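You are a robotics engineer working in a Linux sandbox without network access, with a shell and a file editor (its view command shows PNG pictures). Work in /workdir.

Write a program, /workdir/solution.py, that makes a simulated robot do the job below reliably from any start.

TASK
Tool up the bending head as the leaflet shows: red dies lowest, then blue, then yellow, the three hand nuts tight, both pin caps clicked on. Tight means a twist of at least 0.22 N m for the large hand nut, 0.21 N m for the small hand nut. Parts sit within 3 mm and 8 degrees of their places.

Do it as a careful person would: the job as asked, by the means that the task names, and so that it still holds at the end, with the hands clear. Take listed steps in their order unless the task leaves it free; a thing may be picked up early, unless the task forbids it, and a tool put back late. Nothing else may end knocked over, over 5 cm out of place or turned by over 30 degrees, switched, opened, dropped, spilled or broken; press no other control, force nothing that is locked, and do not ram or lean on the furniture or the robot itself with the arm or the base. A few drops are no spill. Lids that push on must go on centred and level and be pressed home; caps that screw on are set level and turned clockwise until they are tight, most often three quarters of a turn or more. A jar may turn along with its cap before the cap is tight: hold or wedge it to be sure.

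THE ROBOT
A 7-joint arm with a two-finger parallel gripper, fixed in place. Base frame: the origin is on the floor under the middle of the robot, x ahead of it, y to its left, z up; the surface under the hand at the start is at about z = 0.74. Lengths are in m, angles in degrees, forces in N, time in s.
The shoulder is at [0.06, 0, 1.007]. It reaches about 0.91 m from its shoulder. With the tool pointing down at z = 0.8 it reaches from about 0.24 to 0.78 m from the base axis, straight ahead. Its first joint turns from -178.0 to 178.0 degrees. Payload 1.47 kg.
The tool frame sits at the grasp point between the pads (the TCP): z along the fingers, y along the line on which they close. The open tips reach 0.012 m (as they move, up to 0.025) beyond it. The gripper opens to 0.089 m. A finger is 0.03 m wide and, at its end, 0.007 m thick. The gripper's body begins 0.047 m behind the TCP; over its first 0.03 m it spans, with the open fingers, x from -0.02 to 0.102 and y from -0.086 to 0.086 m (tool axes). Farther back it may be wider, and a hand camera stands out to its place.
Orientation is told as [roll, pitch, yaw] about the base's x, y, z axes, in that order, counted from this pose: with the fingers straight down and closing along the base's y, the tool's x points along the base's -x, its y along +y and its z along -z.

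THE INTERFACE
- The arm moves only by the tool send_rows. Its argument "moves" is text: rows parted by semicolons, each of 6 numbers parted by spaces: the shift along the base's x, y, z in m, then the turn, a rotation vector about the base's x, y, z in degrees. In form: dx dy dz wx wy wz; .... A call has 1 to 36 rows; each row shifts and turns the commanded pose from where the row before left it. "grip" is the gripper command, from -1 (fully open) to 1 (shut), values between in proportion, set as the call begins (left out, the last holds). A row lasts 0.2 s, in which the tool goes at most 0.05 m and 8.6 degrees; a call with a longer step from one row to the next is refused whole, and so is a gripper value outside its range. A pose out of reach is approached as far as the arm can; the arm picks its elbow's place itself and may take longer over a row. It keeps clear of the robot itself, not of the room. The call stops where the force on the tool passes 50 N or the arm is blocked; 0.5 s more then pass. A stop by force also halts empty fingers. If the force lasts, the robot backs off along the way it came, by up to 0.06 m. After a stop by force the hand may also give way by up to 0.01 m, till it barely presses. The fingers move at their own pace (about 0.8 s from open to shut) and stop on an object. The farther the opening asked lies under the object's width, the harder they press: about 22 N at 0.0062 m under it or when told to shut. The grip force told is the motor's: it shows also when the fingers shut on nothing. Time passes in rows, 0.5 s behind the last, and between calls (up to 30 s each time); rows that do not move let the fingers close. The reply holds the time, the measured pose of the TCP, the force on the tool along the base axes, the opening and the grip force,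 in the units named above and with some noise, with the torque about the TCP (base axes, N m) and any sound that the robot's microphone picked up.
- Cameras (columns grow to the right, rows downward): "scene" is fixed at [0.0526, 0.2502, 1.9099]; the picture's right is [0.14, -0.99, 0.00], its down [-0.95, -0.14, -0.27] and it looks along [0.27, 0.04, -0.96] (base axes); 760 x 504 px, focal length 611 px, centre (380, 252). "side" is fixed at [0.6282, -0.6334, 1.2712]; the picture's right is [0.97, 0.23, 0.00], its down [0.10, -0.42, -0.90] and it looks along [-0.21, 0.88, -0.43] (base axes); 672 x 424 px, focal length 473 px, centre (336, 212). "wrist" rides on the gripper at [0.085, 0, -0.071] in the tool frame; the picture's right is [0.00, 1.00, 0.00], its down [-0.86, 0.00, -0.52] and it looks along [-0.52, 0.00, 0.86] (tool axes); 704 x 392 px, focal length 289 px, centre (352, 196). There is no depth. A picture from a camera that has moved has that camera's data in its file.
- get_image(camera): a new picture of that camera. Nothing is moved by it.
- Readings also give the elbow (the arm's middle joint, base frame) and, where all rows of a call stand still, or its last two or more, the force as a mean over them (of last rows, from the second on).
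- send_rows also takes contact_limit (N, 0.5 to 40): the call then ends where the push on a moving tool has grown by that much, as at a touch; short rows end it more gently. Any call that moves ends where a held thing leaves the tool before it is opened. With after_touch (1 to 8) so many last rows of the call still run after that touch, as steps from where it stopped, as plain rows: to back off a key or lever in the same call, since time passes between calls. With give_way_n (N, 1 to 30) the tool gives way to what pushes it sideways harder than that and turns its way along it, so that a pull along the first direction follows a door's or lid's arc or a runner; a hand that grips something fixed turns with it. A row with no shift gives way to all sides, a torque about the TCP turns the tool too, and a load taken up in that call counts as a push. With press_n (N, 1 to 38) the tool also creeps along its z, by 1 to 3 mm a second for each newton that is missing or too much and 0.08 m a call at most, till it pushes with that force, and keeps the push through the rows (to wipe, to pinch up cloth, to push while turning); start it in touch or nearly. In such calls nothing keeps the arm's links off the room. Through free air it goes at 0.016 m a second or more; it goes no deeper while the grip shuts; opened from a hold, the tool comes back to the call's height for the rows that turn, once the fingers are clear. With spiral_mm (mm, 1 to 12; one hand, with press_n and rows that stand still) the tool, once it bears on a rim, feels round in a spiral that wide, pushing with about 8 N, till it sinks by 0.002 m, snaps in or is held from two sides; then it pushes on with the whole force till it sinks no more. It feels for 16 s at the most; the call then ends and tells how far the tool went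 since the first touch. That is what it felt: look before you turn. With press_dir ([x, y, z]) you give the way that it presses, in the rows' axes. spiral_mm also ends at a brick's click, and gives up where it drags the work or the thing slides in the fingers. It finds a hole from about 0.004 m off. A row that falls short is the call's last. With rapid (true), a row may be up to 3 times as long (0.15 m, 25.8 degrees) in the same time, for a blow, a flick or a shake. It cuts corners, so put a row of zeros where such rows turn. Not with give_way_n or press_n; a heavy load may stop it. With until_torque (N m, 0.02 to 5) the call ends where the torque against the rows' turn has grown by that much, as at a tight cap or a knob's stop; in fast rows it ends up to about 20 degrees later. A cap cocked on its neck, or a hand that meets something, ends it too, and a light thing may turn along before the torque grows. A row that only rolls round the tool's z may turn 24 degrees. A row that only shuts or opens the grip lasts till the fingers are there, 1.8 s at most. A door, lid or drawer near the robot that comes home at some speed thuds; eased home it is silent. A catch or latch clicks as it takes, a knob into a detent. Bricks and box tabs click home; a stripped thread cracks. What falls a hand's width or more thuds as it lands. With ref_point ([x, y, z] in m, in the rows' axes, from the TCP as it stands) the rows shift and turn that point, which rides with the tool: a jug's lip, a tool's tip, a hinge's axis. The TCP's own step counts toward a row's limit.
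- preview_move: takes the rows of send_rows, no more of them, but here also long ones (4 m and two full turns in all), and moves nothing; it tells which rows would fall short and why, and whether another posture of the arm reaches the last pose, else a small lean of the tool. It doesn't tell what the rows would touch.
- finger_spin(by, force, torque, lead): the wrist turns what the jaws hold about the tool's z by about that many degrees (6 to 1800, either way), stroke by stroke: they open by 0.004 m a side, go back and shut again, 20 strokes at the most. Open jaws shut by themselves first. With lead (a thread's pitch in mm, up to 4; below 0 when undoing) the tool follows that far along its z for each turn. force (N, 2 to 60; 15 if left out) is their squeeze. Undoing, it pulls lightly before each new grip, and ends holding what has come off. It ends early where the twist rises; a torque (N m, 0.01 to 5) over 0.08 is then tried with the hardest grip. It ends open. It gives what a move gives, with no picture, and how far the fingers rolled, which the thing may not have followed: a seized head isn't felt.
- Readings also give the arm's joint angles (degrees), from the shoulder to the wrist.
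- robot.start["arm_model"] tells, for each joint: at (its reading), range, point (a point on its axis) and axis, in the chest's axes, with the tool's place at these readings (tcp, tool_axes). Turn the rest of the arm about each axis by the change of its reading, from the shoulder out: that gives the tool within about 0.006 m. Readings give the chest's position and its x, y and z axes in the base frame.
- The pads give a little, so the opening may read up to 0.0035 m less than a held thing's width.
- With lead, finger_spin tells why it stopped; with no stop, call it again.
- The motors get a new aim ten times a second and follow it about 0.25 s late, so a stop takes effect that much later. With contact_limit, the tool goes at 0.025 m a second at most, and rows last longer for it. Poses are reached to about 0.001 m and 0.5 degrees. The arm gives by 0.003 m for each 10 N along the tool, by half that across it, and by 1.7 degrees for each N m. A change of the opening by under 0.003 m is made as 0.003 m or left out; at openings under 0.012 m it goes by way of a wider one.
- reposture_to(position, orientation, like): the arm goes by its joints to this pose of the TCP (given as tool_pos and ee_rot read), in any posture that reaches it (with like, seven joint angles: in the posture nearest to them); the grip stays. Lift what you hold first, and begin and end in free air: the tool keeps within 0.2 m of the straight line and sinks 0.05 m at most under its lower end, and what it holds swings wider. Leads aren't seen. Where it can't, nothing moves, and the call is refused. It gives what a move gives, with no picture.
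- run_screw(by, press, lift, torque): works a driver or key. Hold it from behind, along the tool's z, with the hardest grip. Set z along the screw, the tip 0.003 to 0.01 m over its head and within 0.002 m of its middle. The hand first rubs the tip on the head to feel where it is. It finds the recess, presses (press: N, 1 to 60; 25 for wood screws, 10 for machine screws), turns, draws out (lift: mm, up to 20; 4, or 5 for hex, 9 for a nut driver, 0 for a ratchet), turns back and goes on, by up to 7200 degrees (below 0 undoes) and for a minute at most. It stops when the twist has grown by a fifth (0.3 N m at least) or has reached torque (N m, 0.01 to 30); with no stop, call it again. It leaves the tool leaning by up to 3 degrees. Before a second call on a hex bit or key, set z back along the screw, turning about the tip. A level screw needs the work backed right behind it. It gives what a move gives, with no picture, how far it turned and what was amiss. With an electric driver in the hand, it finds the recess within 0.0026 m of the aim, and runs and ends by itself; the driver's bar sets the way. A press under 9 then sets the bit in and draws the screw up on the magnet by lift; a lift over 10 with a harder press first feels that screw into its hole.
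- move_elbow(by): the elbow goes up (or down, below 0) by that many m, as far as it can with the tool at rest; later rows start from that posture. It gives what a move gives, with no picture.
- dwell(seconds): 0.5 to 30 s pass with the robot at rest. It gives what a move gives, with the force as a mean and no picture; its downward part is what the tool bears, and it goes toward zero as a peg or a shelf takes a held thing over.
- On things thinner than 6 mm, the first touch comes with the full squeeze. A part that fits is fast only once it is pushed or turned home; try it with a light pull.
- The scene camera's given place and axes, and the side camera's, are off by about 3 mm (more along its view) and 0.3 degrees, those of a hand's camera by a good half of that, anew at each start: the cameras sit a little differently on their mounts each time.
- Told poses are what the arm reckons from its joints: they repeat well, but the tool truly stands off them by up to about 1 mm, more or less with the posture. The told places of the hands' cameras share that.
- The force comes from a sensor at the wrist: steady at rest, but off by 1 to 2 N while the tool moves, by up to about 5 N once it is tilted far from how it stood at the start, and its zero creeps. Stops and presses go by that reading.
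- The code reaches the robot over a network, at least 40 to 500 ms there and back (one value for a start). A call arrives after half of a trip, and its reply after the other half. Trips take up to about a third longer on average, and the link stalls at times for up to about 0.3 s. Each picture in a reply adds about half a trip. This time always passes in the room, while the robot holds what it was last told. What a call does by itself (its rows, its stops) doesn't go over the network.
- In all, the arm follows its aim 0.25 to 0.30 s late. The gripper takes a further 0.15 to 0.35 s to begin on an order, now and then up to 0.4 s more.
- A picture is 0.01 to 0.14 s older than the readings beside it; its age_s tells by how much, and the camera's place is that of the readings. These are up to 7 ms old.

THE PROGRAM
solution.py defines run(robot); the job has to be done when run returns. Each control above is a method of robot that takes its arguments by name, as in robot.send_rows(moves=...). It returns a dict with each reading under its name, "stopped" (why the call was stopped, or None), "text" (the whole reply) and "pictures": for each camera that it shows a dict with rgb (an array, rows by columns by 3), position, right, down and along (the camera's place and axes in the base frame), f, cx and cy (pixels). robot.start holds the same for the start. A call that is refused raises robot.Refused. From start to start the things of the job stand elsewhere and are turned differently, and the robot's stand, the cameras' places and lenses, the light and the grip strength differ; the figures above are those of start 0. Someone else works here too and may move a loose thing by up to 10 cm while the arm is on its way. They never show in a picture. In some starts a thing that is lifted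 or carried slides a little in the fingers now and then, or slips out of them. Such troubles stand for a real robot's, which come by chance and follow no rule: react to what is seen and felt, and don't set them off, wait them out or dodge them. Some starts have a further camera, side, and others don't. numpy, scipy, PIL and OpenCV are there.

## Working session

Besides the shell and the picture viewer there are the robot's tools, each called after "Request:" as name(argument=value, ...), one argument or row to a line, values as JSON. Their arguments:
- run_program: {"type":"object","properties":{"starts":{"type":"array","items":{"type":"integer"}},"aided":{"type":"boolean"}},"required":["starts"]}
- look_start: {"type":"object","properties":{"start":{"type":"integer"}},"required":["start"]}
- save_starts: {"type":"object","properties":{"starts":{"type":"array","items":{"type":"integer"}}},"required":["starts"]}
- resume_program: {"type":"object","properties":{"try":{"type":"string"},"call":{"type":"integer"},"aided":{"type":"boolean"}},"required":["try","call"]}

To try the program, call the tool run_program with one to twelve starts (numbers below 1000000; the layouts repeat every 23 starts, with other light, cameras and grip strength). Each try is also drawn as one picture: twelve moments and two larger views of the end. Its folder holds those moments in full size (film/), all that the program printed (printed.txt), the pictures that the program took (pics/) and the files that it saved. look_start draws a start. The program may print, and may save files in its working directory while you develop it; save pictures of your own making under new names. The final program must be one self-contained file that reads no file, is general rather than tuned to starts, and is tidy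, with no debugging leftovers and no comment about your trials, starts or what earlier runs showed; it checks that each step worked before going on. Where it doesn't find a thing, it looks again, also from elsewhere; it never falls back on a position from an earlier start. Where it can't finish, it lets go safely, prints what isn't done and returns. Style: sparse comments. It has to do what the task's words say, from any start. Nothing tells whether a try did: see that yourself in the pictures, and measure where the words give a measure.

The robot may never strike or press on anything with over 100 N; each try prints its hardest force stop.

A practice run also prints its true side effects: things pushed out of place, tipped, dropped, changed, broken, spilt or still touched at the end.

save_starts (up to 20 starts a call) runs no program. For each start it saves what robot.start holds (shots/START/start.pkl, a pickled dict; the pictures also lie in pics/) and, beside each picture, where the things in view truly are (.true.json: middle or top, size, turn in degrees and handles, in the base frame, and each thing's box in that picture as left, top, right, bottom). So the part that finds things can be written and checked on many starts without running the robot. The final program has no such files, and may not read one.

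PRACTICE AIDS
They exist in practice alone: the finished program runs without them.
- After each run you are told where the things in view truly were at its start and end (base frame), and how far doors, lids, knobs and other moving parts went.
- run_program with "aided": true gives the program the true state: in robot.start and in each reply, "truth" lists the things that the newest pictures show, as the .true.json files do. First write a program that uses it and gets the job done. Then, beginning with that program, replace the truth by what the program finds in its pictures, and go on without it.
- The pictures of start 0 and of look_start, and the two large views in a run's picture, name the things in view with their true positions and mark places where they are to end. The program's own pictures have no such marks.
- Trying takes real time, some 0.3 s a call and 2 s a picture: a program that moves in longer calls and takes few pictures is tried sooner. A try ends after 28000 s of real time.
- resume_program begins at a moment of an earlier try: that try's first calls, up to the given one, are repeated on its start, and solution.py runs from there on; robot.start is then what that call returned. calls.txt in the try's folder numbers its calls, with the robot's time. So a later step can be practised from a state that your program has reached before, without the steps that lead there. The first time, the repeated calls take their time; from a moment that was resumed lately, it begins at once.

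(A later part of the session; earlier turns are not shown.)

```bash
cd /workdir && ls && wc -l src/*.py dev/*.py && cat mk.sh && cat src/a_geom.py
```

```text
dev
lg.sh
mk.sh
pics
runs
shots
solution.py
src
start0
tmp
   416 src/a_geom.py
   191 src/b_arm.py
    96 src/c_vision.py
   195 src/d_search.py
    82 src/e_parts.py
   184 src/f_bench.py
   373 src/g_job.py
    76 dev/base.py
    18 dev/data.py
    11 dev/dbg.py
    25 dev/det.py
   101 dev/efit.py
   107 dev/exp1.py
    25 dev/f2.py
    32 dev/fithead.py
    62 dev/fitparts.py
    11 dev/m.py
    10 dev/mont.py
    31 dev/plan.py
    18 dev/rep.py
    27 dev/tri.py
    81 dev/wrap.py
  2172 total
#!/bin/bash
# usage: mk.sh UNTIL [RESUME] [extra.py]
cd /workdir; cat src/*.py dev/wrap.py $3 > solution.py
echo "UNTIL=$1; RESUME='$2'; NOSPIN=${NOSPIN:-0}" >> solution.py
python3 -c "import ast;ast.parse(open('solution.py').read())"
"""Tools up the bending head. Lengths are in mm and angles in degrees; poses are 4x4 matrices."""
import collections
import copy
import functools
import itertools

import cv2
import numpy as np
from scipy.spatial.transform import Rotation


# ---------------------------------------------------------------- poses

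def shift(x=0.0, y=0.0, z=0.0):
    T = np.eye(4)
    T[:3, 3] = x, y, z
    return T


def turn(x=0.0, y=0.0, z=0.0):
    T = np.eye(4)
    T[:3, :3] = cv2.Rodrigues(np.radians([x, y, z], dtype=float))[0]
    return T


def flat(x, y, z, yaw):
    return shift(x, y, z) @ turn(z=yaw)


def down(heading, pitch=0.0, roll=0.0):
    """The tool pointing down, its camera side toward the heading; pitch raises the camera side."""
    return turn(z=heading) @ turn(y=-pitch) @ turn(x=180 + roll)


def facing(direction):
    """A turn that brings this direction straight down."""
    T = np.eye(4)
    T[:3, :3] = Rotation.align_vectors([(0, 0, -1)], [direction])[0].as_matrix()
    return T


def inv(T):
    return np.linalg.inv(T)


def apply(T, points):
    return np.asarray(points, float) @ T[:3, :3].T + T[:3, 3]


def rotvec(R):
    return Rotation.from_matrix(R[:3, :3]).as_rotvec(degrees=True)


def nudge(T, step):
    """Shift T and turn it about its own origin, both along the outer axes."""
    out = T.copy()
    out[:3, :3] = turn(*step[3:6])[:3, :3] @ T[:3, :3]
    out[:3, 3] += step[:3]
    return out


def between(A, B):
    """The step that nudges A onto B."""
    return np.r_[B[:3, 3] - A[:3, 3], rotvec(B[:3, :3] @ A[:3, :3].T)]


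def wrap(angle, period=360.0):
    return (angle + period / 2) % period - period / 2


def bearing(v):
    return np.degrees(np.arctan2(v[1], v[0]))


def yaw_of(T):
    return bearing(T[:2, 0])


def tilt_of(T):
    return np.degrees(np.arccos(np.clip(T[2, 2], -1, 1)))


def unit(v):
    return v / (np.linalg.norm(v, axis=-1, keepdims=True) + 1e-12)


def rect(x0, x1, y0, y1):
    return np.array([(x0, y0), (x1, y0), (x1, y1), (x0, y1)], float)


def arc(x, y, r, n=16, start=0, stop=360):
    a = np.radians(start + (stop - start) * (np.arange(n) + 0.5) / n)
    return np.c_[x + r * np.cos(a), y + r * np.sin(a)]


def raised(points, z):
    return np.c_[points, np.full(len(points), float(z))]


# ---------------------------------------------------------------- shapes

class Shape:
    """Edge samples to look for, colour probes, and convex solids that hide or obstruct."""

    def __init__(self, folds=1, faces=()):
        self.folds, self.faces = folds, [(0, 0, -1), *faces]
        self.points, self.tangents = np.zeros((0, 3)), np.zeros((0, 3))
        self.radii, self.usual, self.below = np.zeros(0), np.zeros(0, bool), False
        self.solids, self.corners, self.probes = [], [], []

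    def add(self, points, tangents, radius=0.0):
        self.points = np.vstack([self.points, points])
        self.tangents = np.vstack([self.tangents, np.broadcast_to(unit(tangents), points.shape)])
        self.radii = np.r_[self.radii, np.full(len(points), radius)]
        self.usual = np.r_[self.usual, np.full(len(points), not self.below)]

    def underside(self):
        """The edges added from here on count only for a part that may have tipped."""
        self.below = True

    def line(self, a, b, pitch=3.0, radius=0.0):
        a, b = np.array(a, float), np.array(b, float)
        n = max(1, int(np.linalg.norm(b - a) / pitch - 0.5))
        self.add(a + (b - a) * np.linspace(0, 1, n + 2)[1:-1, None], b - a, radius)

    def outline(self, polygon, z, pitch=3.0, closed=True):
        p = raised(np.array(polygon, float), z)
        for a, b in zip(p if closed else p[:-1], np.roll(p, -1, 0)):
            self.line(a, b, pitch)

    def curve(self, polygon, z):
        p = raised(polygon, z)
        self.add(p, np.roll(p, -1, 0) - np.roll(p, 1, 0))

    def circle(self, x, y, r, z, n=16, start=0, stop=360):
        p = arc(0, 0, r, n, start, stop)
        self.add(raised(p + (x, y), z), raised(p[:, ::-1] * (-1, 1), 0))

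    def uprights(self, polygon, z0, z1, pitch=6.0):
        for x, y in polygon:
            self.line((x, y, z0), (x, y, z1), pitch)

    def groove(self, a, b, height, ends):
        """A die's half-round groove from a to b, with the solid on its left."""
        radius, inward = height / 2 - 4, unit(np.subtract(b, a)[::-1] * (-1.0, 1))
        for z in (4, height - 4):
            self.line((*a, z), (*b, z))
        across, up = arc(0, 0, 1, 10, -90, 90).T
        for end in ends:
            self.add(np.c_[end + radius * across[:, None] * inward, height / 2 + radius * up],
                     np.c_[-up[:, None] * inward, across])

    def prism(self, polygon, z0, z1, cuts=()):
        p = np.array(polygon, float)
        n = unit((np.roll(p, -1, 0) - p)[:, ::-1] * (1, -1))
        self.solids.append((np.vstack([raised(n, 0), (0, 0, 1), (0, 0, -1), *cuts]),
                            np.r_[(n * p).sum(1), z1, -z0, np.zeros(len(cuts))]))
        self.corners.append(np.vstack([raised(p, z0), raised(p, z1)]))

    def rod(self, x, y, r, z0, z1, pitch=None):
        """A cylinder; with a pitch, its two silhouette lines are looked for too."""
        self.prism(arc(x, y, r), z0, z1)
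        if pitch:
            for side in (-r, r):
                self.line((x, y, z0), (x, y, z1), pitch, side)

    def probe(self, colour, points, z, share=0.9):
        """This share of the points should show the colour; a share below 0 should not show it."""
        self.probes.append((colour, raised(np.array(points, float), z), share))

    def label(self, colour, x0, x1, y0, y1, z):
        self.outline(rect(x0, x1, y0, y1), z, 2.5)
        self.probe(colour, np.vstack([rect(x0 + m, x1 - m, y0 + m, y1 - m) for m in (3, 7)]), z)

    def middle(self):
        corners = np.vstack(self.corners)
        return (corners.min(0) + corners.max(0)) / 2

    def radius(self):
        return np.linalg.norm((np.vstack(self.corners) - self.middle)[:, :2], axis=1).max()

    def hull(self):
        return np.vstack(self.corners + [self.points])

    def whole(self):
        whole = copy.copy(self)
        whole.usual = np.ones_like(self.usual)
        return whole

    def rests(self):
        """The poses in which the shape can lie on a level surface with its middle over the origin, upright first."""
        corners = np.vstack(self.corners)
        return [shift(*-apply(T, self.middle)[:2], -apply(T, corners)[:, 2].min()) @ T for T in map(facing, self.faces)]

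    def top_samples(self):
        """Some of the edge samples that show from above."""
        shown = np.flatnonzero(self.usual & (np.abs(self.tangents[:, 2]) < 0.95) & (np.abs(self.points[:, 2] - 0.3) > 0.1)
                               & ~self.hides(self.points, np.array([0, 0, 1e4])))
        return shown[::len(shown) // 90 + 1]

    def hides(self, points, eye):
        hidden = np.zeros(len(points), bool)
        for normals, offsets in self.solids:
            rate = (eye - points) @ normals.T
            room = offsets - 0.4 - points @ normals.T
            at = room / np.where(np.abs(rate) < 1e-9, 1e-9, rate)
            enter = np.where(rate <= -1e-9, at, 0).max(1)
            leave = np.where(rate > -1e-9, at, 1).min(1)
            hidden |= np.maximum(enter, 0) < np.minimum(leave, 1)
        return hidden

    def distance(self, points):
        """A lower bound on how far each point lies outside the solids."""
        return np.min([(points @ normals.T - offsets).max(1) for normals, offsets in self.solids], 0)


PLATE, STACK, BAR_TOP = 40.0, 118.0, 134.0
SPINDLE, DRIVE_HOLE, SQUARE_POST, TIE_POST = (0, 0), (-3, 33), (64, -7), (75, 55)
PINS = (12, -75), (68, -75)
SLOT = (-66, 23)
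THICKNESS = {"red": 30.0, "blue": 26.0, "yellow": 22.0}
SIDES = [(0, 0, 1), (0, 1, 0), (0, -1, 0), (1, 0, 0), (-1, 0, 0)]


def head_shape():
    """Origin under the spindle, x toward the square post, y toward the leaflet."""
    s = Shape()
    for box, z in ((rect(-128, 123.2, -103.3, 88.3), 8.5), (rect(-31.9, 101.7, -95.7, 75.7), PLATE),
                   (rect(-111.9, -32.4, -12.2, 58.1), 37.4)):
        s.outline(box, z, 9)
        s.prism(box, 0, z)
    half = [(-101.6, 24), (-66.5, 24), (-66.5, 6.5), (-73.5, 6.5), (-73.5, 14.5), (-82.2, 14.5)]
    holder = np.array(half + [(x, -y) for x, y in half[::-1]]) + (0, 23)
    s.outline(holder, 120.5, 4)
    s.uprights(holder[[0, 1, 2, 9, 10, 11]], PLATE, 118, 8)
    for box in ((-101.6, -82.2, -1, 47), (-101.6, -66.5, 37.5, 47), (-101.6, -66.5, -1, 8.5),
                (-73.5, -66.5, 29.5, 47), (-73.5, -66.5, -1, 16.5)):
        s.prism(rect(*box), 0, 120.5)
    s.rod(*SPINDLE, 7.95, PLATE, 131.5, 6)
    s.rod(*TIE_POST, 12.9, PLATE, 118.2, 6)
    s.circle(*TIE_POST, 12.9, 118.2, 24)
    s.rod(*TIE_POST, 7.95, STACK, 131.5)
    for post in (SPINDLE, TIE_POST):
        s.circle(*post, 7.95, 131.5)
        s.circle(*post, 4, 144.6)
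        s.rod(*post, 4.2, 131, 144.6)
    square = rect(-4.7, 4.7, -4.7, 4.7) + SQUARE_POST
    s.uprights(square, PLATE, 116.8)
    s.prism(square, PLATE, 116.8)
    s.rod(*SQUARE_POST, 2.2, 116, 127.6)
    s.circle(*SQUARE_POST, 1.95, 127.6, 8)
    for pin in PINS:
        s.rod(*pin, 3.92, PLATE, 131.7, 6)
        s.circle(*pin, 2.5, 133.2, 8)
    s.circle(*DRIVE_HOLE, 4.85, PLATE)
    s.probe("orange", np.vstack([rect(-97, -87, 4, 42), rect(-96, -88, 16, 30)]), 120.5)
    s.probe("orange", rect(-55, -40, -6, 52), 37.4)
    s.probe("orange", np.vstack([rect(-110, -50, -85, -45), rect(10, 90, -50, 30)]), 24, -0.9)
    return s


def bend_shape(colour):
    s, h = Shape(1, [(0, 0, 1), (-1, 0, 0), (0, 1, 0)]), THICKNESS[colour]
    s.circle(0, 0, 25.5, h, 48)
    s.circle(0, 0, 14, h, 28)
    for z in (h, 0):
        s.circle(0, 0, 9.4, z, 12)
        s.circle(0, 0, 28, z, 30, 185, 425)
        s.outline([(8.1, 27), (8.1, 44.1), (-28, 44.1), (-28, 0)], z, 2, closed=False)
        s.circle(*DRIVE_HOLE, 4.2, z)
        s.underside()
    for z in (4, h - 4):
        s.circle(0, 0, 28, z, 30, 185, 425)
    s.uprights([(8, 44)], 0, h, 3)
    s.groove((-28, 44), (-28, 0), h, [(-28, 44)])
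    s.rod(0, 0, 28, 0, h)
    s.prism(rect(-28, 8, 0, 44), 0, h)
    s.probe(colour, arc(0, 0, 20, 12), h)
    s.probe(colour, arc(0, 0, 8, 6), h, -0.8)
    return s


def clamp_shape(colour):
    s, h = Shape(1, SIDES), THICKNESS[colour]
    half = [(29.7, 20.85), (0, 20.85), (0, 5.9), (-8.3, 5.9), (-8.3, 11.85), (-15.95, 11.85)]
    body = half + [(x, -y) for x, y in half[::-1]]
    s.label(colour, 4.85, 24.9, -17, 17, h)
    for z in (h, 0):
        s.outline(body, z, 2)
        s.underside()
    s.uprights([(x, y) for x, y in body if x < 1 and abs(y) > 6], 0, h, 3)
    s.groove(body[-1], body[0], h, [body[-1], body[0]])
    for box in ((0, 30, -21, 21), (-9, 1, -6, 6), (-16, -8.3, -12, 12)):
        s.prism(rect(*box), 0, h)
    s.probe(colour, np.vstack([rect(0, 30, -10, 10), rect(10, 20, -22, 22)]), h, -0.8)
    return s


def wiper_shape(colour):
    s, h = Shape(1, [*SIDES[:-1], (-1, 1, 0)]), THICKNESS[colour]
    body = [(-50, -21), (21, -21), (21, 11), (-18, 11)]
    s.label(colour, -26, -9, -18, 1, h)
    for z in (h, 0):
        s.outline(body, z)
        s.outline(rect(-5.25, 5.25, -5.25, 5.25), z, 2)
        s.underside()
    s.uprights(body[2:], 0, h, 3)
    s.groove(*body[:2], h, body[1:2])
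    s.prism(body, 0, h)
    s.probe("brass", [(-36, -16), (-31, -12), (0, -15), (8, -11), (16, -16), (15, -3), (15, 6), (-12, 6)], h)
    return s


def pressure_shape(colour):
    s, h = Shape(1, SIDES), THICKNESS[colour]
    body = rect(-44.9, 44.9, -11, 20.9)
    s.label(colour, -19, 19, -7, 17, h)
    for z in (h, 0):
        s.outline(body, z, 4)
        for x in (-28, 28):
            s.circle(x, 0, 4.5, z)
        s.underside()
    s.uprights(body[:2], 0, h, 3)
    s.groove(*body[2:], h, body[2:])
    s.prism(rect(-45, 45, -11, 21), 0, h)
    s.probe(colour, np.vstack([rect(-25, 25, 9, 16), rect(-39, 39, -5, 15)]), h, -0.8)
    return s


def bar_shape():
    s, body = Shape(2, SIDES), rect(-61.3, 61.3, -13.9, 13.9)
    for z in (16, 0):
        s.outline(body, z, 4)
        for x in (-46.5, 46.5):
            s.circle(x, 0, 8.5, z, 24)
        s.underside()
    s.uprights(body, 0, 16, 3)
    s.prism(rect(-61.5, 61.5, -14, 14), 0, 16)
    s.probe("orange", np.vstack([rect(-x, x, -8, 8) for x in (10, 22, 33)]), 16)
    s.probe("table", np.vstack([rect(-x, x, -27, 27) for x in (10, 30, 50)]), 8, 0.3)
    return s


def drive_pin_shape():
    """Origin at the tip."""
    s = Shape(360, [(1, 0, -0.058), (-1, 0, -0.058)])
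    s.circle(0, 0, 8.7, 107.4, 24)
    s.circle(0, 0, 8.95, 86.5, 24)
    s.rod(0, 0, 8.95, 86.5, 106.5, 2.5)
    s.rod(0, 0, 3.96, 36, 86.5, 2.5)
    s.underside()
    s.rod(0, 0, 3.96, 0, 36, 2.5)
    s.circle(0, 0, 3.2, 0, 12)
    s.probe("green", arc(0, 0, 4.5, 8), 108)
    return s


def post_shape(radius, height):
    s = Shape(360)
    s.rod(0, 0, radius, 0, height)
    return s


def nut_shape(colour, radius, lobe, boss, bore):
    s, a = Shape(6, SIDES), np.radians(np.arange(60) * 6 + 3)
    ring = np.c_[np.cos(a), np.sin(a)]
    s.curve(ring * (radius + lobe * np.cos(6 * a))[:, None], 26.5)
    s.curve(ring * (radius + 0.8 + lobe * np.cos(6 * a))[:, None], 14.6)
    s.rod(0, 0, radius - lobe + 0.8, 14.6, 26.5)
    s.underside()
    s.rod(0, 0, boss, 0, 14.6, 1.5)
    s.circle(0, 0, boss, 0, 36)
    s.circle(0, 0, bore, 0)
    s.probe(colour, arc(0, 0, radius - 5.5, 12), 26.5)
    s.probe("table", arc(0, 0, radius + 16, 12), 18, 0.4)
    return s


def cap_shape():
    s = Shape(360, [(0, 0, 1), (1, 0, 0), (-1, 0, 0)])
    s.circle(0, 0, 8, 18.3, 24)
    s.circle(0, 0, 9.1, 16.6, 24)
    s.circle(0, 0, 8.95, 0.3, 24)
    s.rod(0, 0, 9.2, 0, 17, 2)
    s.underside()
    s.circle(0, 0, 4.3, 0, 24)
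    s.probe("dark", arc(0, 0, 4, 8), 18)
    s.probe("table", arc(0, 0, 25, 12), 9, 0.4)
    return s


def leaflet_shape():
    """Origin in the middle of the lower edge; the sheet leans back toward y."""
    s, lean = Shape(), turn(x=-29)
    sheet = apply(lean, [(-210, 0, 0), (210, 0, 0), (210, 0, 303), (-210, 0, 303)])
    for a, b in zip(sheet, np.roll(sheet, -1, 0)):
        s.line(a, b, 14)
    s.prism(rect(-212, 212, 0, 200), 0, 267, [lean[:3, 1] * -1])
    s.probes.append(("paper", apply(lean, [(x, 0, z) for z in (7, 60, 120) for x in (-203, 203)]
                                    + [(x, 0, 7) for x in range(-160, 161, 40)]), 0.9))
    s.probe("paper", [(x, -8) for x in range(-200, 201, 40)] + [(-222, 8), (222, 8)], 0, -0.8)
    return s


DIES = {"bend": bend_shape, "clamp": clamp_shape, "wiper": wiper_shape, "pressure": pressure_shape}
SHAPES = {f"{colour} {die} die": make(colour) for die, make in DIES.items() for colour in THICKNESS}
SHAPES.update({"drive pin": drive_pin_shape(), "pin cap": cap_shape(), "tie bar": bar_shape(),
               "small hand nut": nut_shape("blue", 11.96, 1.34, 8.9, 2.6),
               "large hand nut": nut_shape("dark", 17.32, 1.91, 13.2, 4.4),
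               "stand": post_shape(36, 36), "column": post_shape(90, 400), "head": head_shape(), "leaflet": leaflet_shape()})
```

```bash
cd /workdir && cat src/b_arm.py
```

```text
# ---------------------------------------------------------------- the arm

FULL_OPENING = 88.7
SHOULDER = np.array([60.0, 0.0, 1007.0])
LENS = shift(85, 0, -71) @ turn(y=-31.1) @ turn(z=90)


def tip_depth(opening):
    """How far the finger tips reach beyond the TCP."""
    return float(np.interp(opening, [0, 22, 33, 44, 56, 67, 78, 89], [24.5, 24.8, 24.4, 23.5, 21.8, 19.4, 16.2, 12.2]))


def finger_boxes(opening, bulge=15.0):
    """Corners of the boxes that make up both fingers and their links, in the tool frame."""
    tip, face, knuckle = tip_depth(opening), opening / 2, 57 + 0.36 * opening
    slices = [(tip, face, face + 7), (tip - 7, face, face + 7), (tip - 7.5, face, face + bulge),
              (tip - 41, face, face + 16), (-38 - 0.28 * opening, face - 8, knuckle)]
    return [np.array([(x, side * y, z) for x in (-16, 16) for z, *span in pair for y in span])
            for side in (-1, 1) for pair in zip(slices, slices[1:])]


def skin(corners, pitch):
    """Points on the faces of a box."""
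    c = np.array(corners, float).reshape(2, 2, 2, 3)
    steps = [np.linspace(0, 1, int(np.linalg.norm(np.diff(c, axis=k), axis=3).max() / pitch) + 2) for k in range(3)]
    grid = np.stack(np.meshgrid(*steps), -1).reshape(-1, 3)
    grid = grid[(grid % 1 == 0).any(1)]
    return np.einsum("ni,nj,nk,ijkd->nd", *(np.c_[1 - g, g] for g in grid.T), c)


@functools.cache
def hand_points(opening):
    """Points all over the fingers, the palm, the camera and the housing."""
    boxes = (((-25.5, 30), (-50, 50), (-46.5, -60)), ((30, 48), (-23, 23), (-52, -80)),
             ((48, 105), (-21, 21), (-64, -105)), ((-56, -20), (-31, 31), (-80, -120)))
    rings = (-66, 25.5, 55), (-80, 26, 56), (-92, 32, 56), (-108, 38, 55), (-125, 42, 50), (-150, 46, 46), (-190, 50, 50)
    ring = np.sign(arc(0, 0, 1, 40)) * np.abs(arc(0, 0, 1, 40)) ** 0.6
    return np.vstack([*(skin(box, 6) for box in finger_boxes(opening)),
                      *(skin(list(itertools.product(*box)), 8) for box in boxes),
                      *(raised(ring * (x, y), z) for z, x, y in rings)])


class Kinematics:
    def __init__(self, start):
        model, chest = start["arm_model"], np.array(start["chest position"])
        self.zero, self.limits = np.array(model["at"]), np.array(model["range"])
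        self.points, self.axes = (np.array(model["point"]) + chest) * 1000, unit(np.array(model["axis"]))
        self.tool = shift(*(np.array(model["tcp"]) + chest) * 1000)
        self.tool[:3, :3] = Rotation.from_matrix(np.array(model["tool_axes"]).T).as_matrix()

    def forward(self, joints):
        R, t, axes, points = np.eye(3), np.zeros(3), [], []
        for axis, point, angle in zip(self.axes, self.points, np.radians(joints - self.zero)):
            axes.append(R @ axis)
            points.append(R @ point + t)
            R = R @ cv2.Rodrigues(axis * angle)[0]
            t = points[-1] - R @ point
        T = shift(*t)
        T[:3, :3] = R
        return T @ self.tool, np.array(axes), np.array(points)

    def solve(self, T, roll_limit=150):
        """Joint angles with the elbow upright, or None if the pose is not comfortably in reach."""
        wrist = T[:3, 3] - 200 * T[:3, 2] - SHOULDER
        if np.linalg.norm(wrist) > 750:
            return None
        joints = np.array([bearing(wrist), 20, 0, 80, 0, 60, wrap(bearing(wrist) - heading_of(T))])
        for _ in range(25):
            at, axes, points = self.forward(joints)
            error = between(at, T) * (1, 1, 1, 5, 5, 5)
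            if np.abs(error).max() < 0.3:
                joints[6] = wrap(joints[6])
                return joints if joints[3] > 36 and abs(joints[6]) <= roll_limit else None
            J = np.vstack([np.radians(np.cross(axes, at[:3, 3] - points)).T, 5 * axes.T])
            J[:, 2] = 0
            step = J.T @ np.linalg.solve(J @ J.T + 0.01 * np.eye(6), error)
            joints = joints + step * min(1, 20 / np.abs(step).max())
            joints[:6] = np.clip(joints[:6], self.limits[:6, 0] + 4, self.limits[:6, 1] - 4)
        return None

    def forearm(self, joints):
        """Points along the middle of the forearm and the wrist."""
        elbow, _, wrist, flange = self.forward(joints)[2][3:]
        return np.vstack([np.linspace(elbow, wrist, 8), (wrist + flange) / 2])


def heading_of(T):
    return bearing(T[:2, 1]) + 90


def to_polar(T):
    """Bearing, radius and height about the shoulder; the wrist's roll and the lean as seen from there."""
    side = bearing(T[:2, 3] - SHOULDER[:2])
    R = turn(z=-side) @ T
    axis = np.cross((0, 0, -1), R[:3, 2])
    lean = unit(axis) * np.degrees(np.arctan2(np.linalg.norm(axis), -R[2, 2]))
    return np.r_[side, np.linalg.norm(T[:2, 3] - SHOULDER[:2]), T[2, 3], yaw_of(turn(*-lean) @ R), lean[:2]]


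def from_polar(p):
    return flat(*SHOULDER[:2], p[2], p[0]) @ shift(p[1]) @ turn(*p[4:]) @ down(p[3])


def spaced(poses, pace):
    """The path through the poses in steps that fit into a row."""
    path = []
    for a, b in zip(poses, poses[1:]):
        step = between(a, b)
        n = int(np.ceil(max(np.linalg.norm(step[:3]) / pace, np.linalg.norm(step[3:]) / 8)))
        path += [nudge(a, step * k / n) for k in range(1, n + 1)]
    return path


class Arm:
    """Keeps track of the commanded pose, which the rows count from, beside the measured one."""

    def __init__(self, robot):
        self.robot, self.kinematics = robot, Kinematics(robot.start)
        self.clicks, self.lost = 0, False
        self.read(robot.start)
        self.aim = self.pose

    def read(self, reply):
        self.reply = reply
        self.pose = shift(*np.array(reply["tool_pos"]) * 1000)
        self.pose[:3, :3] = (Rotation.from_euler("xyz", reply["ee_rot"], degrees=True).as_matrix()
                             @ np.diag([-1.0, 1, -1]))
        self.opening = reply["gripper_width"] * 1000
        self.force, self.twist = np.array(reply["ft_force"]), reply["torque"][2]
        self.clicks += any(sound in str(reply.get("heard")) for sound in ("snap", "click"))
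        self.joints = np.array(reply["joint angles"])
        self.lost |= "left the tool" in str(reply["stopped"])
        return not reply["stopped"]

    def rows(self, steps, **options):
        text = ";".join(" ".join("%.6f" % v for v in np.r_[s[:3] / 1000, s[3:]]) for s in np.array(steps, float))
        return self.read(self.robot.send_rows(moves=text, **options))

    def follow(self, poses, **options):
        """One row to each pose; False if the call was stopped."""
        for i in range(0, len(poses), 36):
            path = [self.aim] + list(poses[i:i + 36])
            done = self.rows([between(a, b) for a, b in zip(path, path[1:])], **options)
            if not done or np.linalg.norm(between(self.pose, path[-1])) > 12:
                self.aim = self.stopped_on(path) if "contact_limit" in options else self.pose
                return False
            self.aim = path[-1]
        return True

    def stopped_on(self, path):
        """After a touch the commanded pose lies on the path, as far along as the tool got."""
        nearest = []
        for a, b in zip(path, path[1:]):
            step = between(a, b)
            share = (self.pose - a)[:3, 3] @ step[:3] / (step[:3] @ step[:3] + 1e-9)
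            nearest.append(nudge(a, step * np.clip(share, 0, 1)))
        return min(nearest, key=lambda T: np.linalg.norm(between(T, self.pose)))

    def settle(self):
        """At rest in free air the commanded pose can't be far from the measured one."""
        slack = np.array([0.5, 0.5, 0.7, 0.15, 0.15, 0.15])
        self.aim = nudge(self.pose, np.clip(between(self.pose, self.aim), -slack, slack))

    def line(self, T, pace=30.0, **options):
        return self.follow(spaced([self.aim, T], pace), **options)

    def feel(self, T, limit, pace=5.0):
        """Go toward T gently; False if something was touched on the way."""
        return self.line(T, pace, contact_limit=limit)

    def rest(self):
        self.rows(np.zeros((3, 6)))

    def jump(self, T, joints):
        angles = Rotation.from_matrix(T[:3, :3] @ np.diag([-1.0, 1, -1])).as_euler("xyz", degrees=True)
        done = self.read(self.robot.reposture_to(position=(T[:3, 3] / 1000).tolist(), orientation=angles.tolist(),
                                                 like=joints.tolist()))
        self.aim = T if done else self.pose
        return done

    def grip(self, opening):
        self.rows([np.zeros(6)], grip=float(np.clip(1 - 2 * opening / FULL_OPENING, -1, 1)))
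        self.lost = False

    def spin(self, angle, lead, torque):
        """Run a nut down by strokes of the wrist; False once it resists."""
        done = self.read(self.robot.finger_spin(by=angle, force=15, torque=torque, lead=lead))
        self.aim = self.pose
        return done
```

```bash
cd /workdir && cat src/c_vision.py src/d_search.py
```

```text
# ---------------------------------------------------------------- pictures

class View:
    """A picture with its camera's pose (x right, y down, z along)."""

    def __init__(self, picture, opening=None):
        self.rgb, self.f = picture["rgb"], picture["f"]
        self.centre = np.array([picture["cx"], picture["cy"]]) - 0.5
        self.pose = shift(*np.array(picture["position"]) * 1000)
        self.pose[:3, :3] = Rotation.from_matrix(np.c_[picture["right"], picture["down"], picture["along"]]).as_matrix()
        self.image = cv2.GaussianBlur(self.rgb.astype(np.float32), (0, 0), 0.6)
        self.blocked = np.ones(self.rgb.shape[:2], np.uint8)
        self.blocked[3:-3, 3:-3] = 0
        if opening is not None:
            for box in finger_boxes(opening, 7):
                hull = cv2.convexHull(self.pixels(apply(inv(LENS), box)).round().astype(np.int32))
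                cv2.fillConvexPoly(self.blocked, hull, 1)
            self.blocked = cv2.dilate(self.blocked, np.ones((7, 7), np.uint8))

    def pixels(self, seen):
        return seen[..., :2] / np.maximum(seen[..., 2:], 1) * self.f + self.centre

    def project(self, points):
        return self.pixels(apply(inv(self.pose), points))

    def on_plane(self, pixels, z):
        rays = (pixels - self.centre) / self.f @ self.pose[:3, :2].T + self.pose[:3, 2]
        return self.pose[:3, 3] + rays * (z - self.pose[2, 3]) / np.minimum(rays[..., 2:], -1e-3)

    def open_at(self, pixels):
        u, v = np.clip(pixels.round(), 0, np.array(self.blocked.shape[::-1]) - 1).astype(int).T
        return self.blocked[v, u] == 0

    def samples(self, shape, T, screens=()):
        """The shape's visible edge samples: points in its own frame, pixels, directions in the picture."""
        eye = apply(inv(T), self.pose[:3, 3])
        across = unit(raised((shape.points - eye)[:, 1::-1] * (-1, 1), 0))
        points = shape.points + across * shape.radii[:, None]
        pixels = self.project(apply(T, points))
        along = unit(self.project(apply(T, points + 0.1 * shape.tangents)) - pixels)
        seen = shape.usual & self.open_at(pixels) & ~shape.hides(points, eye)
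        for screen in screens:
            seen &= ~screen.hides(apply(T, points), self.pose[:3, 3])
        return points[seen], pixels[seen], along[seen]

    def edges(self, pixels, along, reach):
        """For each sample the likeliest edge across it: place, normal and strength."""
        normal = along[:, ::-1] * (-1, 1)
        steps = np.arange(-reach - 1, reach + 1.01, 0.5)
        grid = pixels[:, None] + steps[:, None] * normal[:, None]
        profile = sum(cv2.remap(self.image, (grid + k * along[:, None]).astype(np.float32), None, cv2.INTER_CUBIC,
                                borderMode=cv2.BORDER_REPLICATE) for k in (-1, 0, 1)) / 3
        slope = np.linalg.norm(profile[:, 2:] - profile[:, :-2], axis=2)
        inner, steps = slope[:, 1:-1], steps[2:-2]
        merit = inner * ((inner >= slope[:, 2:]) & (inner >= slope[:, :-2])) * np.exp(-(steps / reach) ** 2)
        row, best = np.arange(len(pixels)), merit.argmax(1)
        a, b, c = (slope[row, best + k] for k in range(3))
        offset = steps[best] + np.clip(0.25 * (a - c) / np.minimum(a - 2 * b + c, -1e-6), -0.5, 0.5)
        return pixels + offset[:, None] * normal, normal, np.where(merit.max(1) > 0, b, 0)


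def align(shape, T, views, freedom, reaches=(4, 3, 2, 1.5, 1.5), screens=(), lens_freedom=None):
    """Fit the shape's pose to the edges in the views; freedom is the prior spread along the outer axes.

    Returns the pose, the share of samples that lie on an edge, and the step found for the camera's mount.
    """
    spread = np.maximum(np.r_[freedom, np.zeros(6) if lens_freedom is None else lens_freedom], 1e-9)
    free, x, share = np.flatnonzero(spread > 1e-6), np.zeros(12), 0.0
    for reach in reaches:
        found = []
        for view in views:
            mounted = view.pose
            view.pose = mounted @ nudge(np.eye(4), x[6:])
            points, pixels, along = view.samples(shape, nudge(T, x), screens)
            view.pose = mounted
            if len(points):
                found.append((view, points, *view.edges(pixels, along, reach)))
        if sum(len(f[1]) for f in found) < 12:
            return T, 0.0, np.zeros(6)
        strength = np.concatenate([f[4] for f in found])

        def misfit(x):
            pose, lens = nudge(T, x), nudge(np.eye(4), x[6:])
            return np.concatenate([((view.pixels(apply(inv(view.pose @ lens) @ pose, points)) - at) * normal).sum(1)
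                                   for view, points, at, normal, _ in found])

        for _ in range(3):
            r = misfit(x)
            J = np.array([(misfit(x + 0.01 * np.eye(12)[k]) - r) / 0.01 for k in free]).T
            weight = np.clip((strength - 4) / 16, 0, 1) ** 2 / (1 + (r / max(0.3, reach / 4)) ** 2)
            prior = 1 / spread[free] ** 2
            x[free] -= np.linalg.solve(J.T * weight @ J + np.diag(prior), J.T * weight @ r + prior * x[free])
        share = float(np.mean((np.abs(misfit(x)) < 0.8) & (strength > 5)))
    return nudge(T, x), share, x[6:]


# ---------------------------------------------------------------- finding things

def ramp(value, low, high):
    return np.clip((value - low) / (high - low), 0, 1)


class Thing:
    def __init__(self, kind, pose, score=1.0, tipped=False):
        self.kind, self.shape, self.pose, self.score, self.tipped = kind, SHAPES[kind], pose, score, tipped

    @property
    def hull(self):
        return apply(self.pose, self.shape.hull)

    @property
    def middle(self):
        return apply(self.pose, self.shape.middle)

    def distance(self, points):
        return self.shape.distance(apply(inv(self.pose), points))

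    def hides(self, points, eye):
        back = inv(self.pose)
        return self.shape.hides(apply(back, points), apply(back, eye))


class Plan:
    """A picture redrawn as if seen straight from above, with maps of its colours and edge directions."""

    PITCH = 1.5
    HUES = {"red": (0, 9, 0.3), "orange": (18, 7, 0.4), "brass": (46, 18, 0.2), "yellow": (54, 11, 0.25),
            "green": (133, 17, 0.3), "blue": (221, 14, 0.25)}

    def __init__(self, view, centre, reach):
        self.view, self.eye, self.z = view, view.pose[:3, 3], centre[2]
        self.corner = np.array(centre[:2]) - reach
        steps = np.arange(0, 2 * reach, self.PITCH)
        grid = np.stack(np.broadcast_arrays(self.corner[0] + steps, self.corner[1] + steps[:, None], self.z), -1)
        pixels = view.project(grid).astype(np.float32)
        blur = 0.4 * self.PITCH * view.f / (self.eye[2] - self.z)
        image = cv2.remap(cv2.GaussianBlur(view.rgb.astype(np.float32), (0, 0), max(blur, 0.3)), pixels, None,
                          cv2.INTER_LINEAR)
        self.open = cv2.remap(view.blocked, pixels, None, cv2.INTER_NEAREST, borderValue=1) == 0
        self.open[[0, -1]] = self.open[:, [0, -1]] = False
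        self.colours = self.classify(image)
        slope = cv2.Sobel(image, -1, 1, 0, scale=1 / 8) + 1j * cv2.Sobel(image, -1, 0, 1, scale=1 / 8)
        field = (slope ** 2).sum(2) / ((np.abs(slope) ** 2).sum(2) + 60)
        self.field = cv2.GaussianBlur(field.real, (0, 0), 0.9) + 1j * cv2.GaussianBlur(field.imag, (0, 0), 0.9)

    def classify(self, image):
        hue, saturation, value = cv2.split(cv2.cvtColor(image, cv2.COLOR_RGB2HSV))
        maps = {name: ramp(np.abs(wrap(hue - middle)), span + 5, span) * ramp(saturation, least - 0.05, least + 0.08)
                * ramp(value, 40, 70) for name, (middle, span, least) in self.HUES.items()}
        grey = self.open & (saturation < 0.3) & (value > 50) & (value < 190)
        if not grey.any():
            grey = ~grey
        tint = cv2.GaussianBlur((image @ np.float32([-0.5, 1, -0.5])) / (value + 10), (0, 0), 1.2)
        table = (grey & (tint > np.percentile(tint[grey], 85) - 0.045)).astype(np.float32)
        level = ((cv2.blur(value * table, (55, 55)) + 0.02 * np.median(value[table > 0]))
                 / (cv2.blur(table, (55, 55)) + 0.02))
        maps["table"] = table * ramp(value / level, 0.6, 0.75)
        maps["dark"] = ramp(value / level, 0.95, 0.85) * ramp(saturation, 0.45, 0.35) * (1 - 0.5 * maps["table"])
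        maps["paper"] = ramp(value / level, 1.15, 1.3) * ramp(saturation, 0.35, 0.25)
        return maps

    def cells(self, origins, points):
        scale = (self.eye[2] - self.z) / np.maximum(self.eye[2] - points[:, 2], 1)
        at = (origins[:, None] + points[:, :2] - self.eye[:2]) * scale[:, None] + self.eye[:2] - self.corner
        u, v = np.clip(at / self.PITCH + 0.5, 0, len(self.open) - 1).astype(int).transpose(2, 0, 1)
        return v, u

    def shows(self, thing, screens):
        """Whether all of the thing would be in plain sight."""
        corners = apply(thing.pose, thing.shape.points[thing.shape.top_samples])
        hidden = [screen.hides(corners, self.eye).any() for screen in screens if screen is not thing]
        return self.open[self.cells(np.zeros((1, 2)), corners)].all() and not any(hidden)

    def colour_match(self, shape, origins, T):
        match = np.ones(len(origins))
        for colour, points, share in shape.probes:
            cells = self.cells(origins, apply(T, points))
            seen, shown = self.open[cells], self.colours[colour][cells]
            found = ((shown if share > 0 else 1 - shown) * seen).sum(1) / np.maximum(seen.sum(1), len(points) / 2)
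            match *= np.minimum(found / abs(share), 1)
        return match

    def edge_match(self, shape, origins, T):
        top = shape.top_samples
        cells = self.cells(origins, apply(T, shape.points[top]))
        along = shape.tangents[top] @ T[:2, :3].T @ (1, 1j)
        seen = self.open[cells]
        return -((self.field[cells] * along.conj() ** 2).real * seen).sum(1) / np.maximum(seen.sum(1), 0.7 * len(top))

    def guesses(self, shape, z, count):
        """The likeliest upright poses of the shape on a surface at height z."""
        colour, (key, *_), _ = shape.probes[0]
        stride = 4 if shape.radius > 150 else 2 if shape.radius > 25 else 1
        v, u = np.nonzero((self.colours[colour] * self.open)[::stride, ::stride] > 0.45)
        spots = self.corner + np.c_[u, v] * stride * self.PITCH
        spots = self.eye[:2] + (spots - self.eye[:2]) * (self.eye[2] - z - key[2]) / (self.eye[2] - self.z)
        found = [np.zeros((0, 4))]
        for yaw in np.arange(0, 360 / shape.folds, np.clip(300 / shape.radius, 2, 8)):
            T = flat(0, 0, z, yaw)
            origins = spots - apply(T, key)[:2]
            match = self.colour_match(shape, origins, T)
            origins, match = origins[match > 0.55], match[match > 0.55]
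            found.append(np.c_[origins, np.full(len(match), yaw), match * self.edge_match(shape, origins, T)])
        found, poses = np.vstack(found), []
        while len(found) and len(poses) < count:
            x, y, yaw, score = found[found[:, 3].argmax()]
            if score < 0.08:
                break
            poses.append(flat(x, y, z, yaw))
            found = found[(np.hypot(found[:, 0] - x, found[:, 1] - y) > 0.4 * shape.radius)
                          | (np.abs(wrap(found[:, 2] - yaw, 360 / shape.folds)) > 40)]
        return poses

    def find(self, kind, z, count=2, screens=()):
        """Sightings of this kind of thing, the best first."""
        shape, things = SHAPES[kind], []
        for T in self.guesses(shape, z, count):
            marks = apply(T, shape.probes[0][1])
            if any(screen.hides(marks, self.eye).mean() > 0.5 for screen in screens):
                continue
            wide = np.clip(3.5 * self.view.f / np.linalg.norm(T[:3, 3] - self.eye), 2, 8)
            T, share, _ = align(shape, T, [self.view], (4, 4, 0, 0, 0, 5 * (shape.folds < 360)),
                                (wide, (wide + 2) / 2, 2, 1.5), screens)
            place, turned = T[None, :2, 3], flat(0, 0, z, yaw_of(T))
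            edges = ramp(self.edge_match(shape, place, turned)[0], 0, 0.45)
            things.append(Thing(kind, T, share * edges * self.colour_match(shape, place, turned)[0]))
        return sorted(things, key=lambda thing: -thing.score)

    def outline_match(self, shape, T, shifts, screens):
        """For each shift of the pose, how many of the shape's edge samples lie along edges, less those that don't."""
        points, pixels, along = self.view.samples(shape, T, screens)
        along = unit(self.view.on_plane(pixels + along, self.z) - self.view.on_plane(pixels, self.z))[:, :2] @ (1, 1j)
        field = self.field[self.cells(shifts, apply(T, points))]
        return (-(field * along.conj() ** 2).real - 0.2).sum(1)

    def oddments(self, things):
        """Middles and half sizes of the patches on the bench that none of the things accounts for."""
        bench = cv2.morphologyEx((self.colours["table"] * self.open > 0.5).astype(np.uint8), cv2.MORPH_OPEN, np.ones((9, 9)))
        if not bench.any():
            return []
        odd, known = np.zeros_like(bench), np.zeros_like(bench)
        cv2.fillConvexPoly(odd, cv2.convexHull(cv2.findNonZero(bench)), 1)
        for thing in things:
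            for corners in thing.shape.corners:
                v, u = self.cells(np.zeros((1, 2)), apply(thing.pose, corners))
                cv2.fillConvexPoly(known, cv2.convexHull(np.c_[u[0], v[0]].astype(np.int32)), 1)
        odd &= self.open & (self.colours["table"] < 0.5) & (cv2.dilate(known, np.ones((7, 7))) == 0)
        _, _, boxes, middles = cv2.connectedComponentsWithStats(cv2.morphologyEx(odd, cv2.MORPH_OPEN, np.ones((4, 4))))
        return [(np.r_[self.corner + middle * self.PITCH, self.z], box[2:4].max() * self.PITCH / 2)
                for box, middle in zip(boxes[1:], middles[1:]) if box[4] * self.PITCH ** 2 > 130]


def lying_poses(shape, place):
    """Every way for the shape to lie on a surface at this place."""
    step = np.clip(300 / shape.radius, 5, 12)
    return [flat(*place, yaw) @ rest for rest, face in zip(shape.rests, shape.faces)
            for yaw in np.arange(0, 360 / shape.folds if abs(face[2]) == 1 else 360, step)]


def leaning_poses(shape, place, heights):
    """Poses of the shape turned every way, with its middle at these heights over the place."""
    faces = {tuple(unit(np.array(face, float)).round(3)) for face in itertools.product((-2, -1, 0, 1, 2), repeat=3)
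             if any(face) and (shape.folds < 6 or face[1] == 0 and face[0] >= 0)}
    return [flat(*place[:2], place[2] + height, yaw) @ facing(face) @ shift(*-shape.middle)
            for face in faces for yaw in range(0, 360, 15) for height in heights]


def best_fit(kind, plans, poses, span, screens, count=12):
    """The thing of this kind that explains the most edges, from among these poses shifted by up to span."""
    shape, views, steps = SHAPES[kind].whole, [plan.view for plan in plans], np.arange(-span, span + 1, 3.0)
    shifts = np.array(list(itertools.product(steps, steps)))
    rough = []
    for T in poses:
        match = sum(plan.outline_match(shape, T, shifts, screens) for plan in plans)
        rough.append((match.max(), shift(*shifts[match.argmax()]) @ T))
    starts = []
    for _, T in sorted(rough, key=lambda item: -item[0]):
        if len(starts) < count and all(np.linalg.norm(between(T, other)[3:]) > 25 for other in starts):
            starts.append(T)

    def refined(T, freedom, reaches):
        T, share, _ = align(shape, T, views, freedom, reaches, screens)
        return (share - 0.45) * sum(len(view.samples(shape, T, screens)[0]) for view in views), T, share

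    fits = sorted((refined(T, (3, 3, 0.3, 0.3, 0.3, 4), (5, 3, 2, 1.5)) for T in starts), key=lambda fit: -fit[0])
    if len(views) > 1:
        fits += [refined(T, (4, 4, 4, 8, 8, 6), (7, 5, 4, 3, 2, 1.5, 1.5)) for _, T, _ in fits[:count // 2]]
    _, T, share = max(fits, key=lambda fit: fit[0])
    return Thing(kind, T, share)
```

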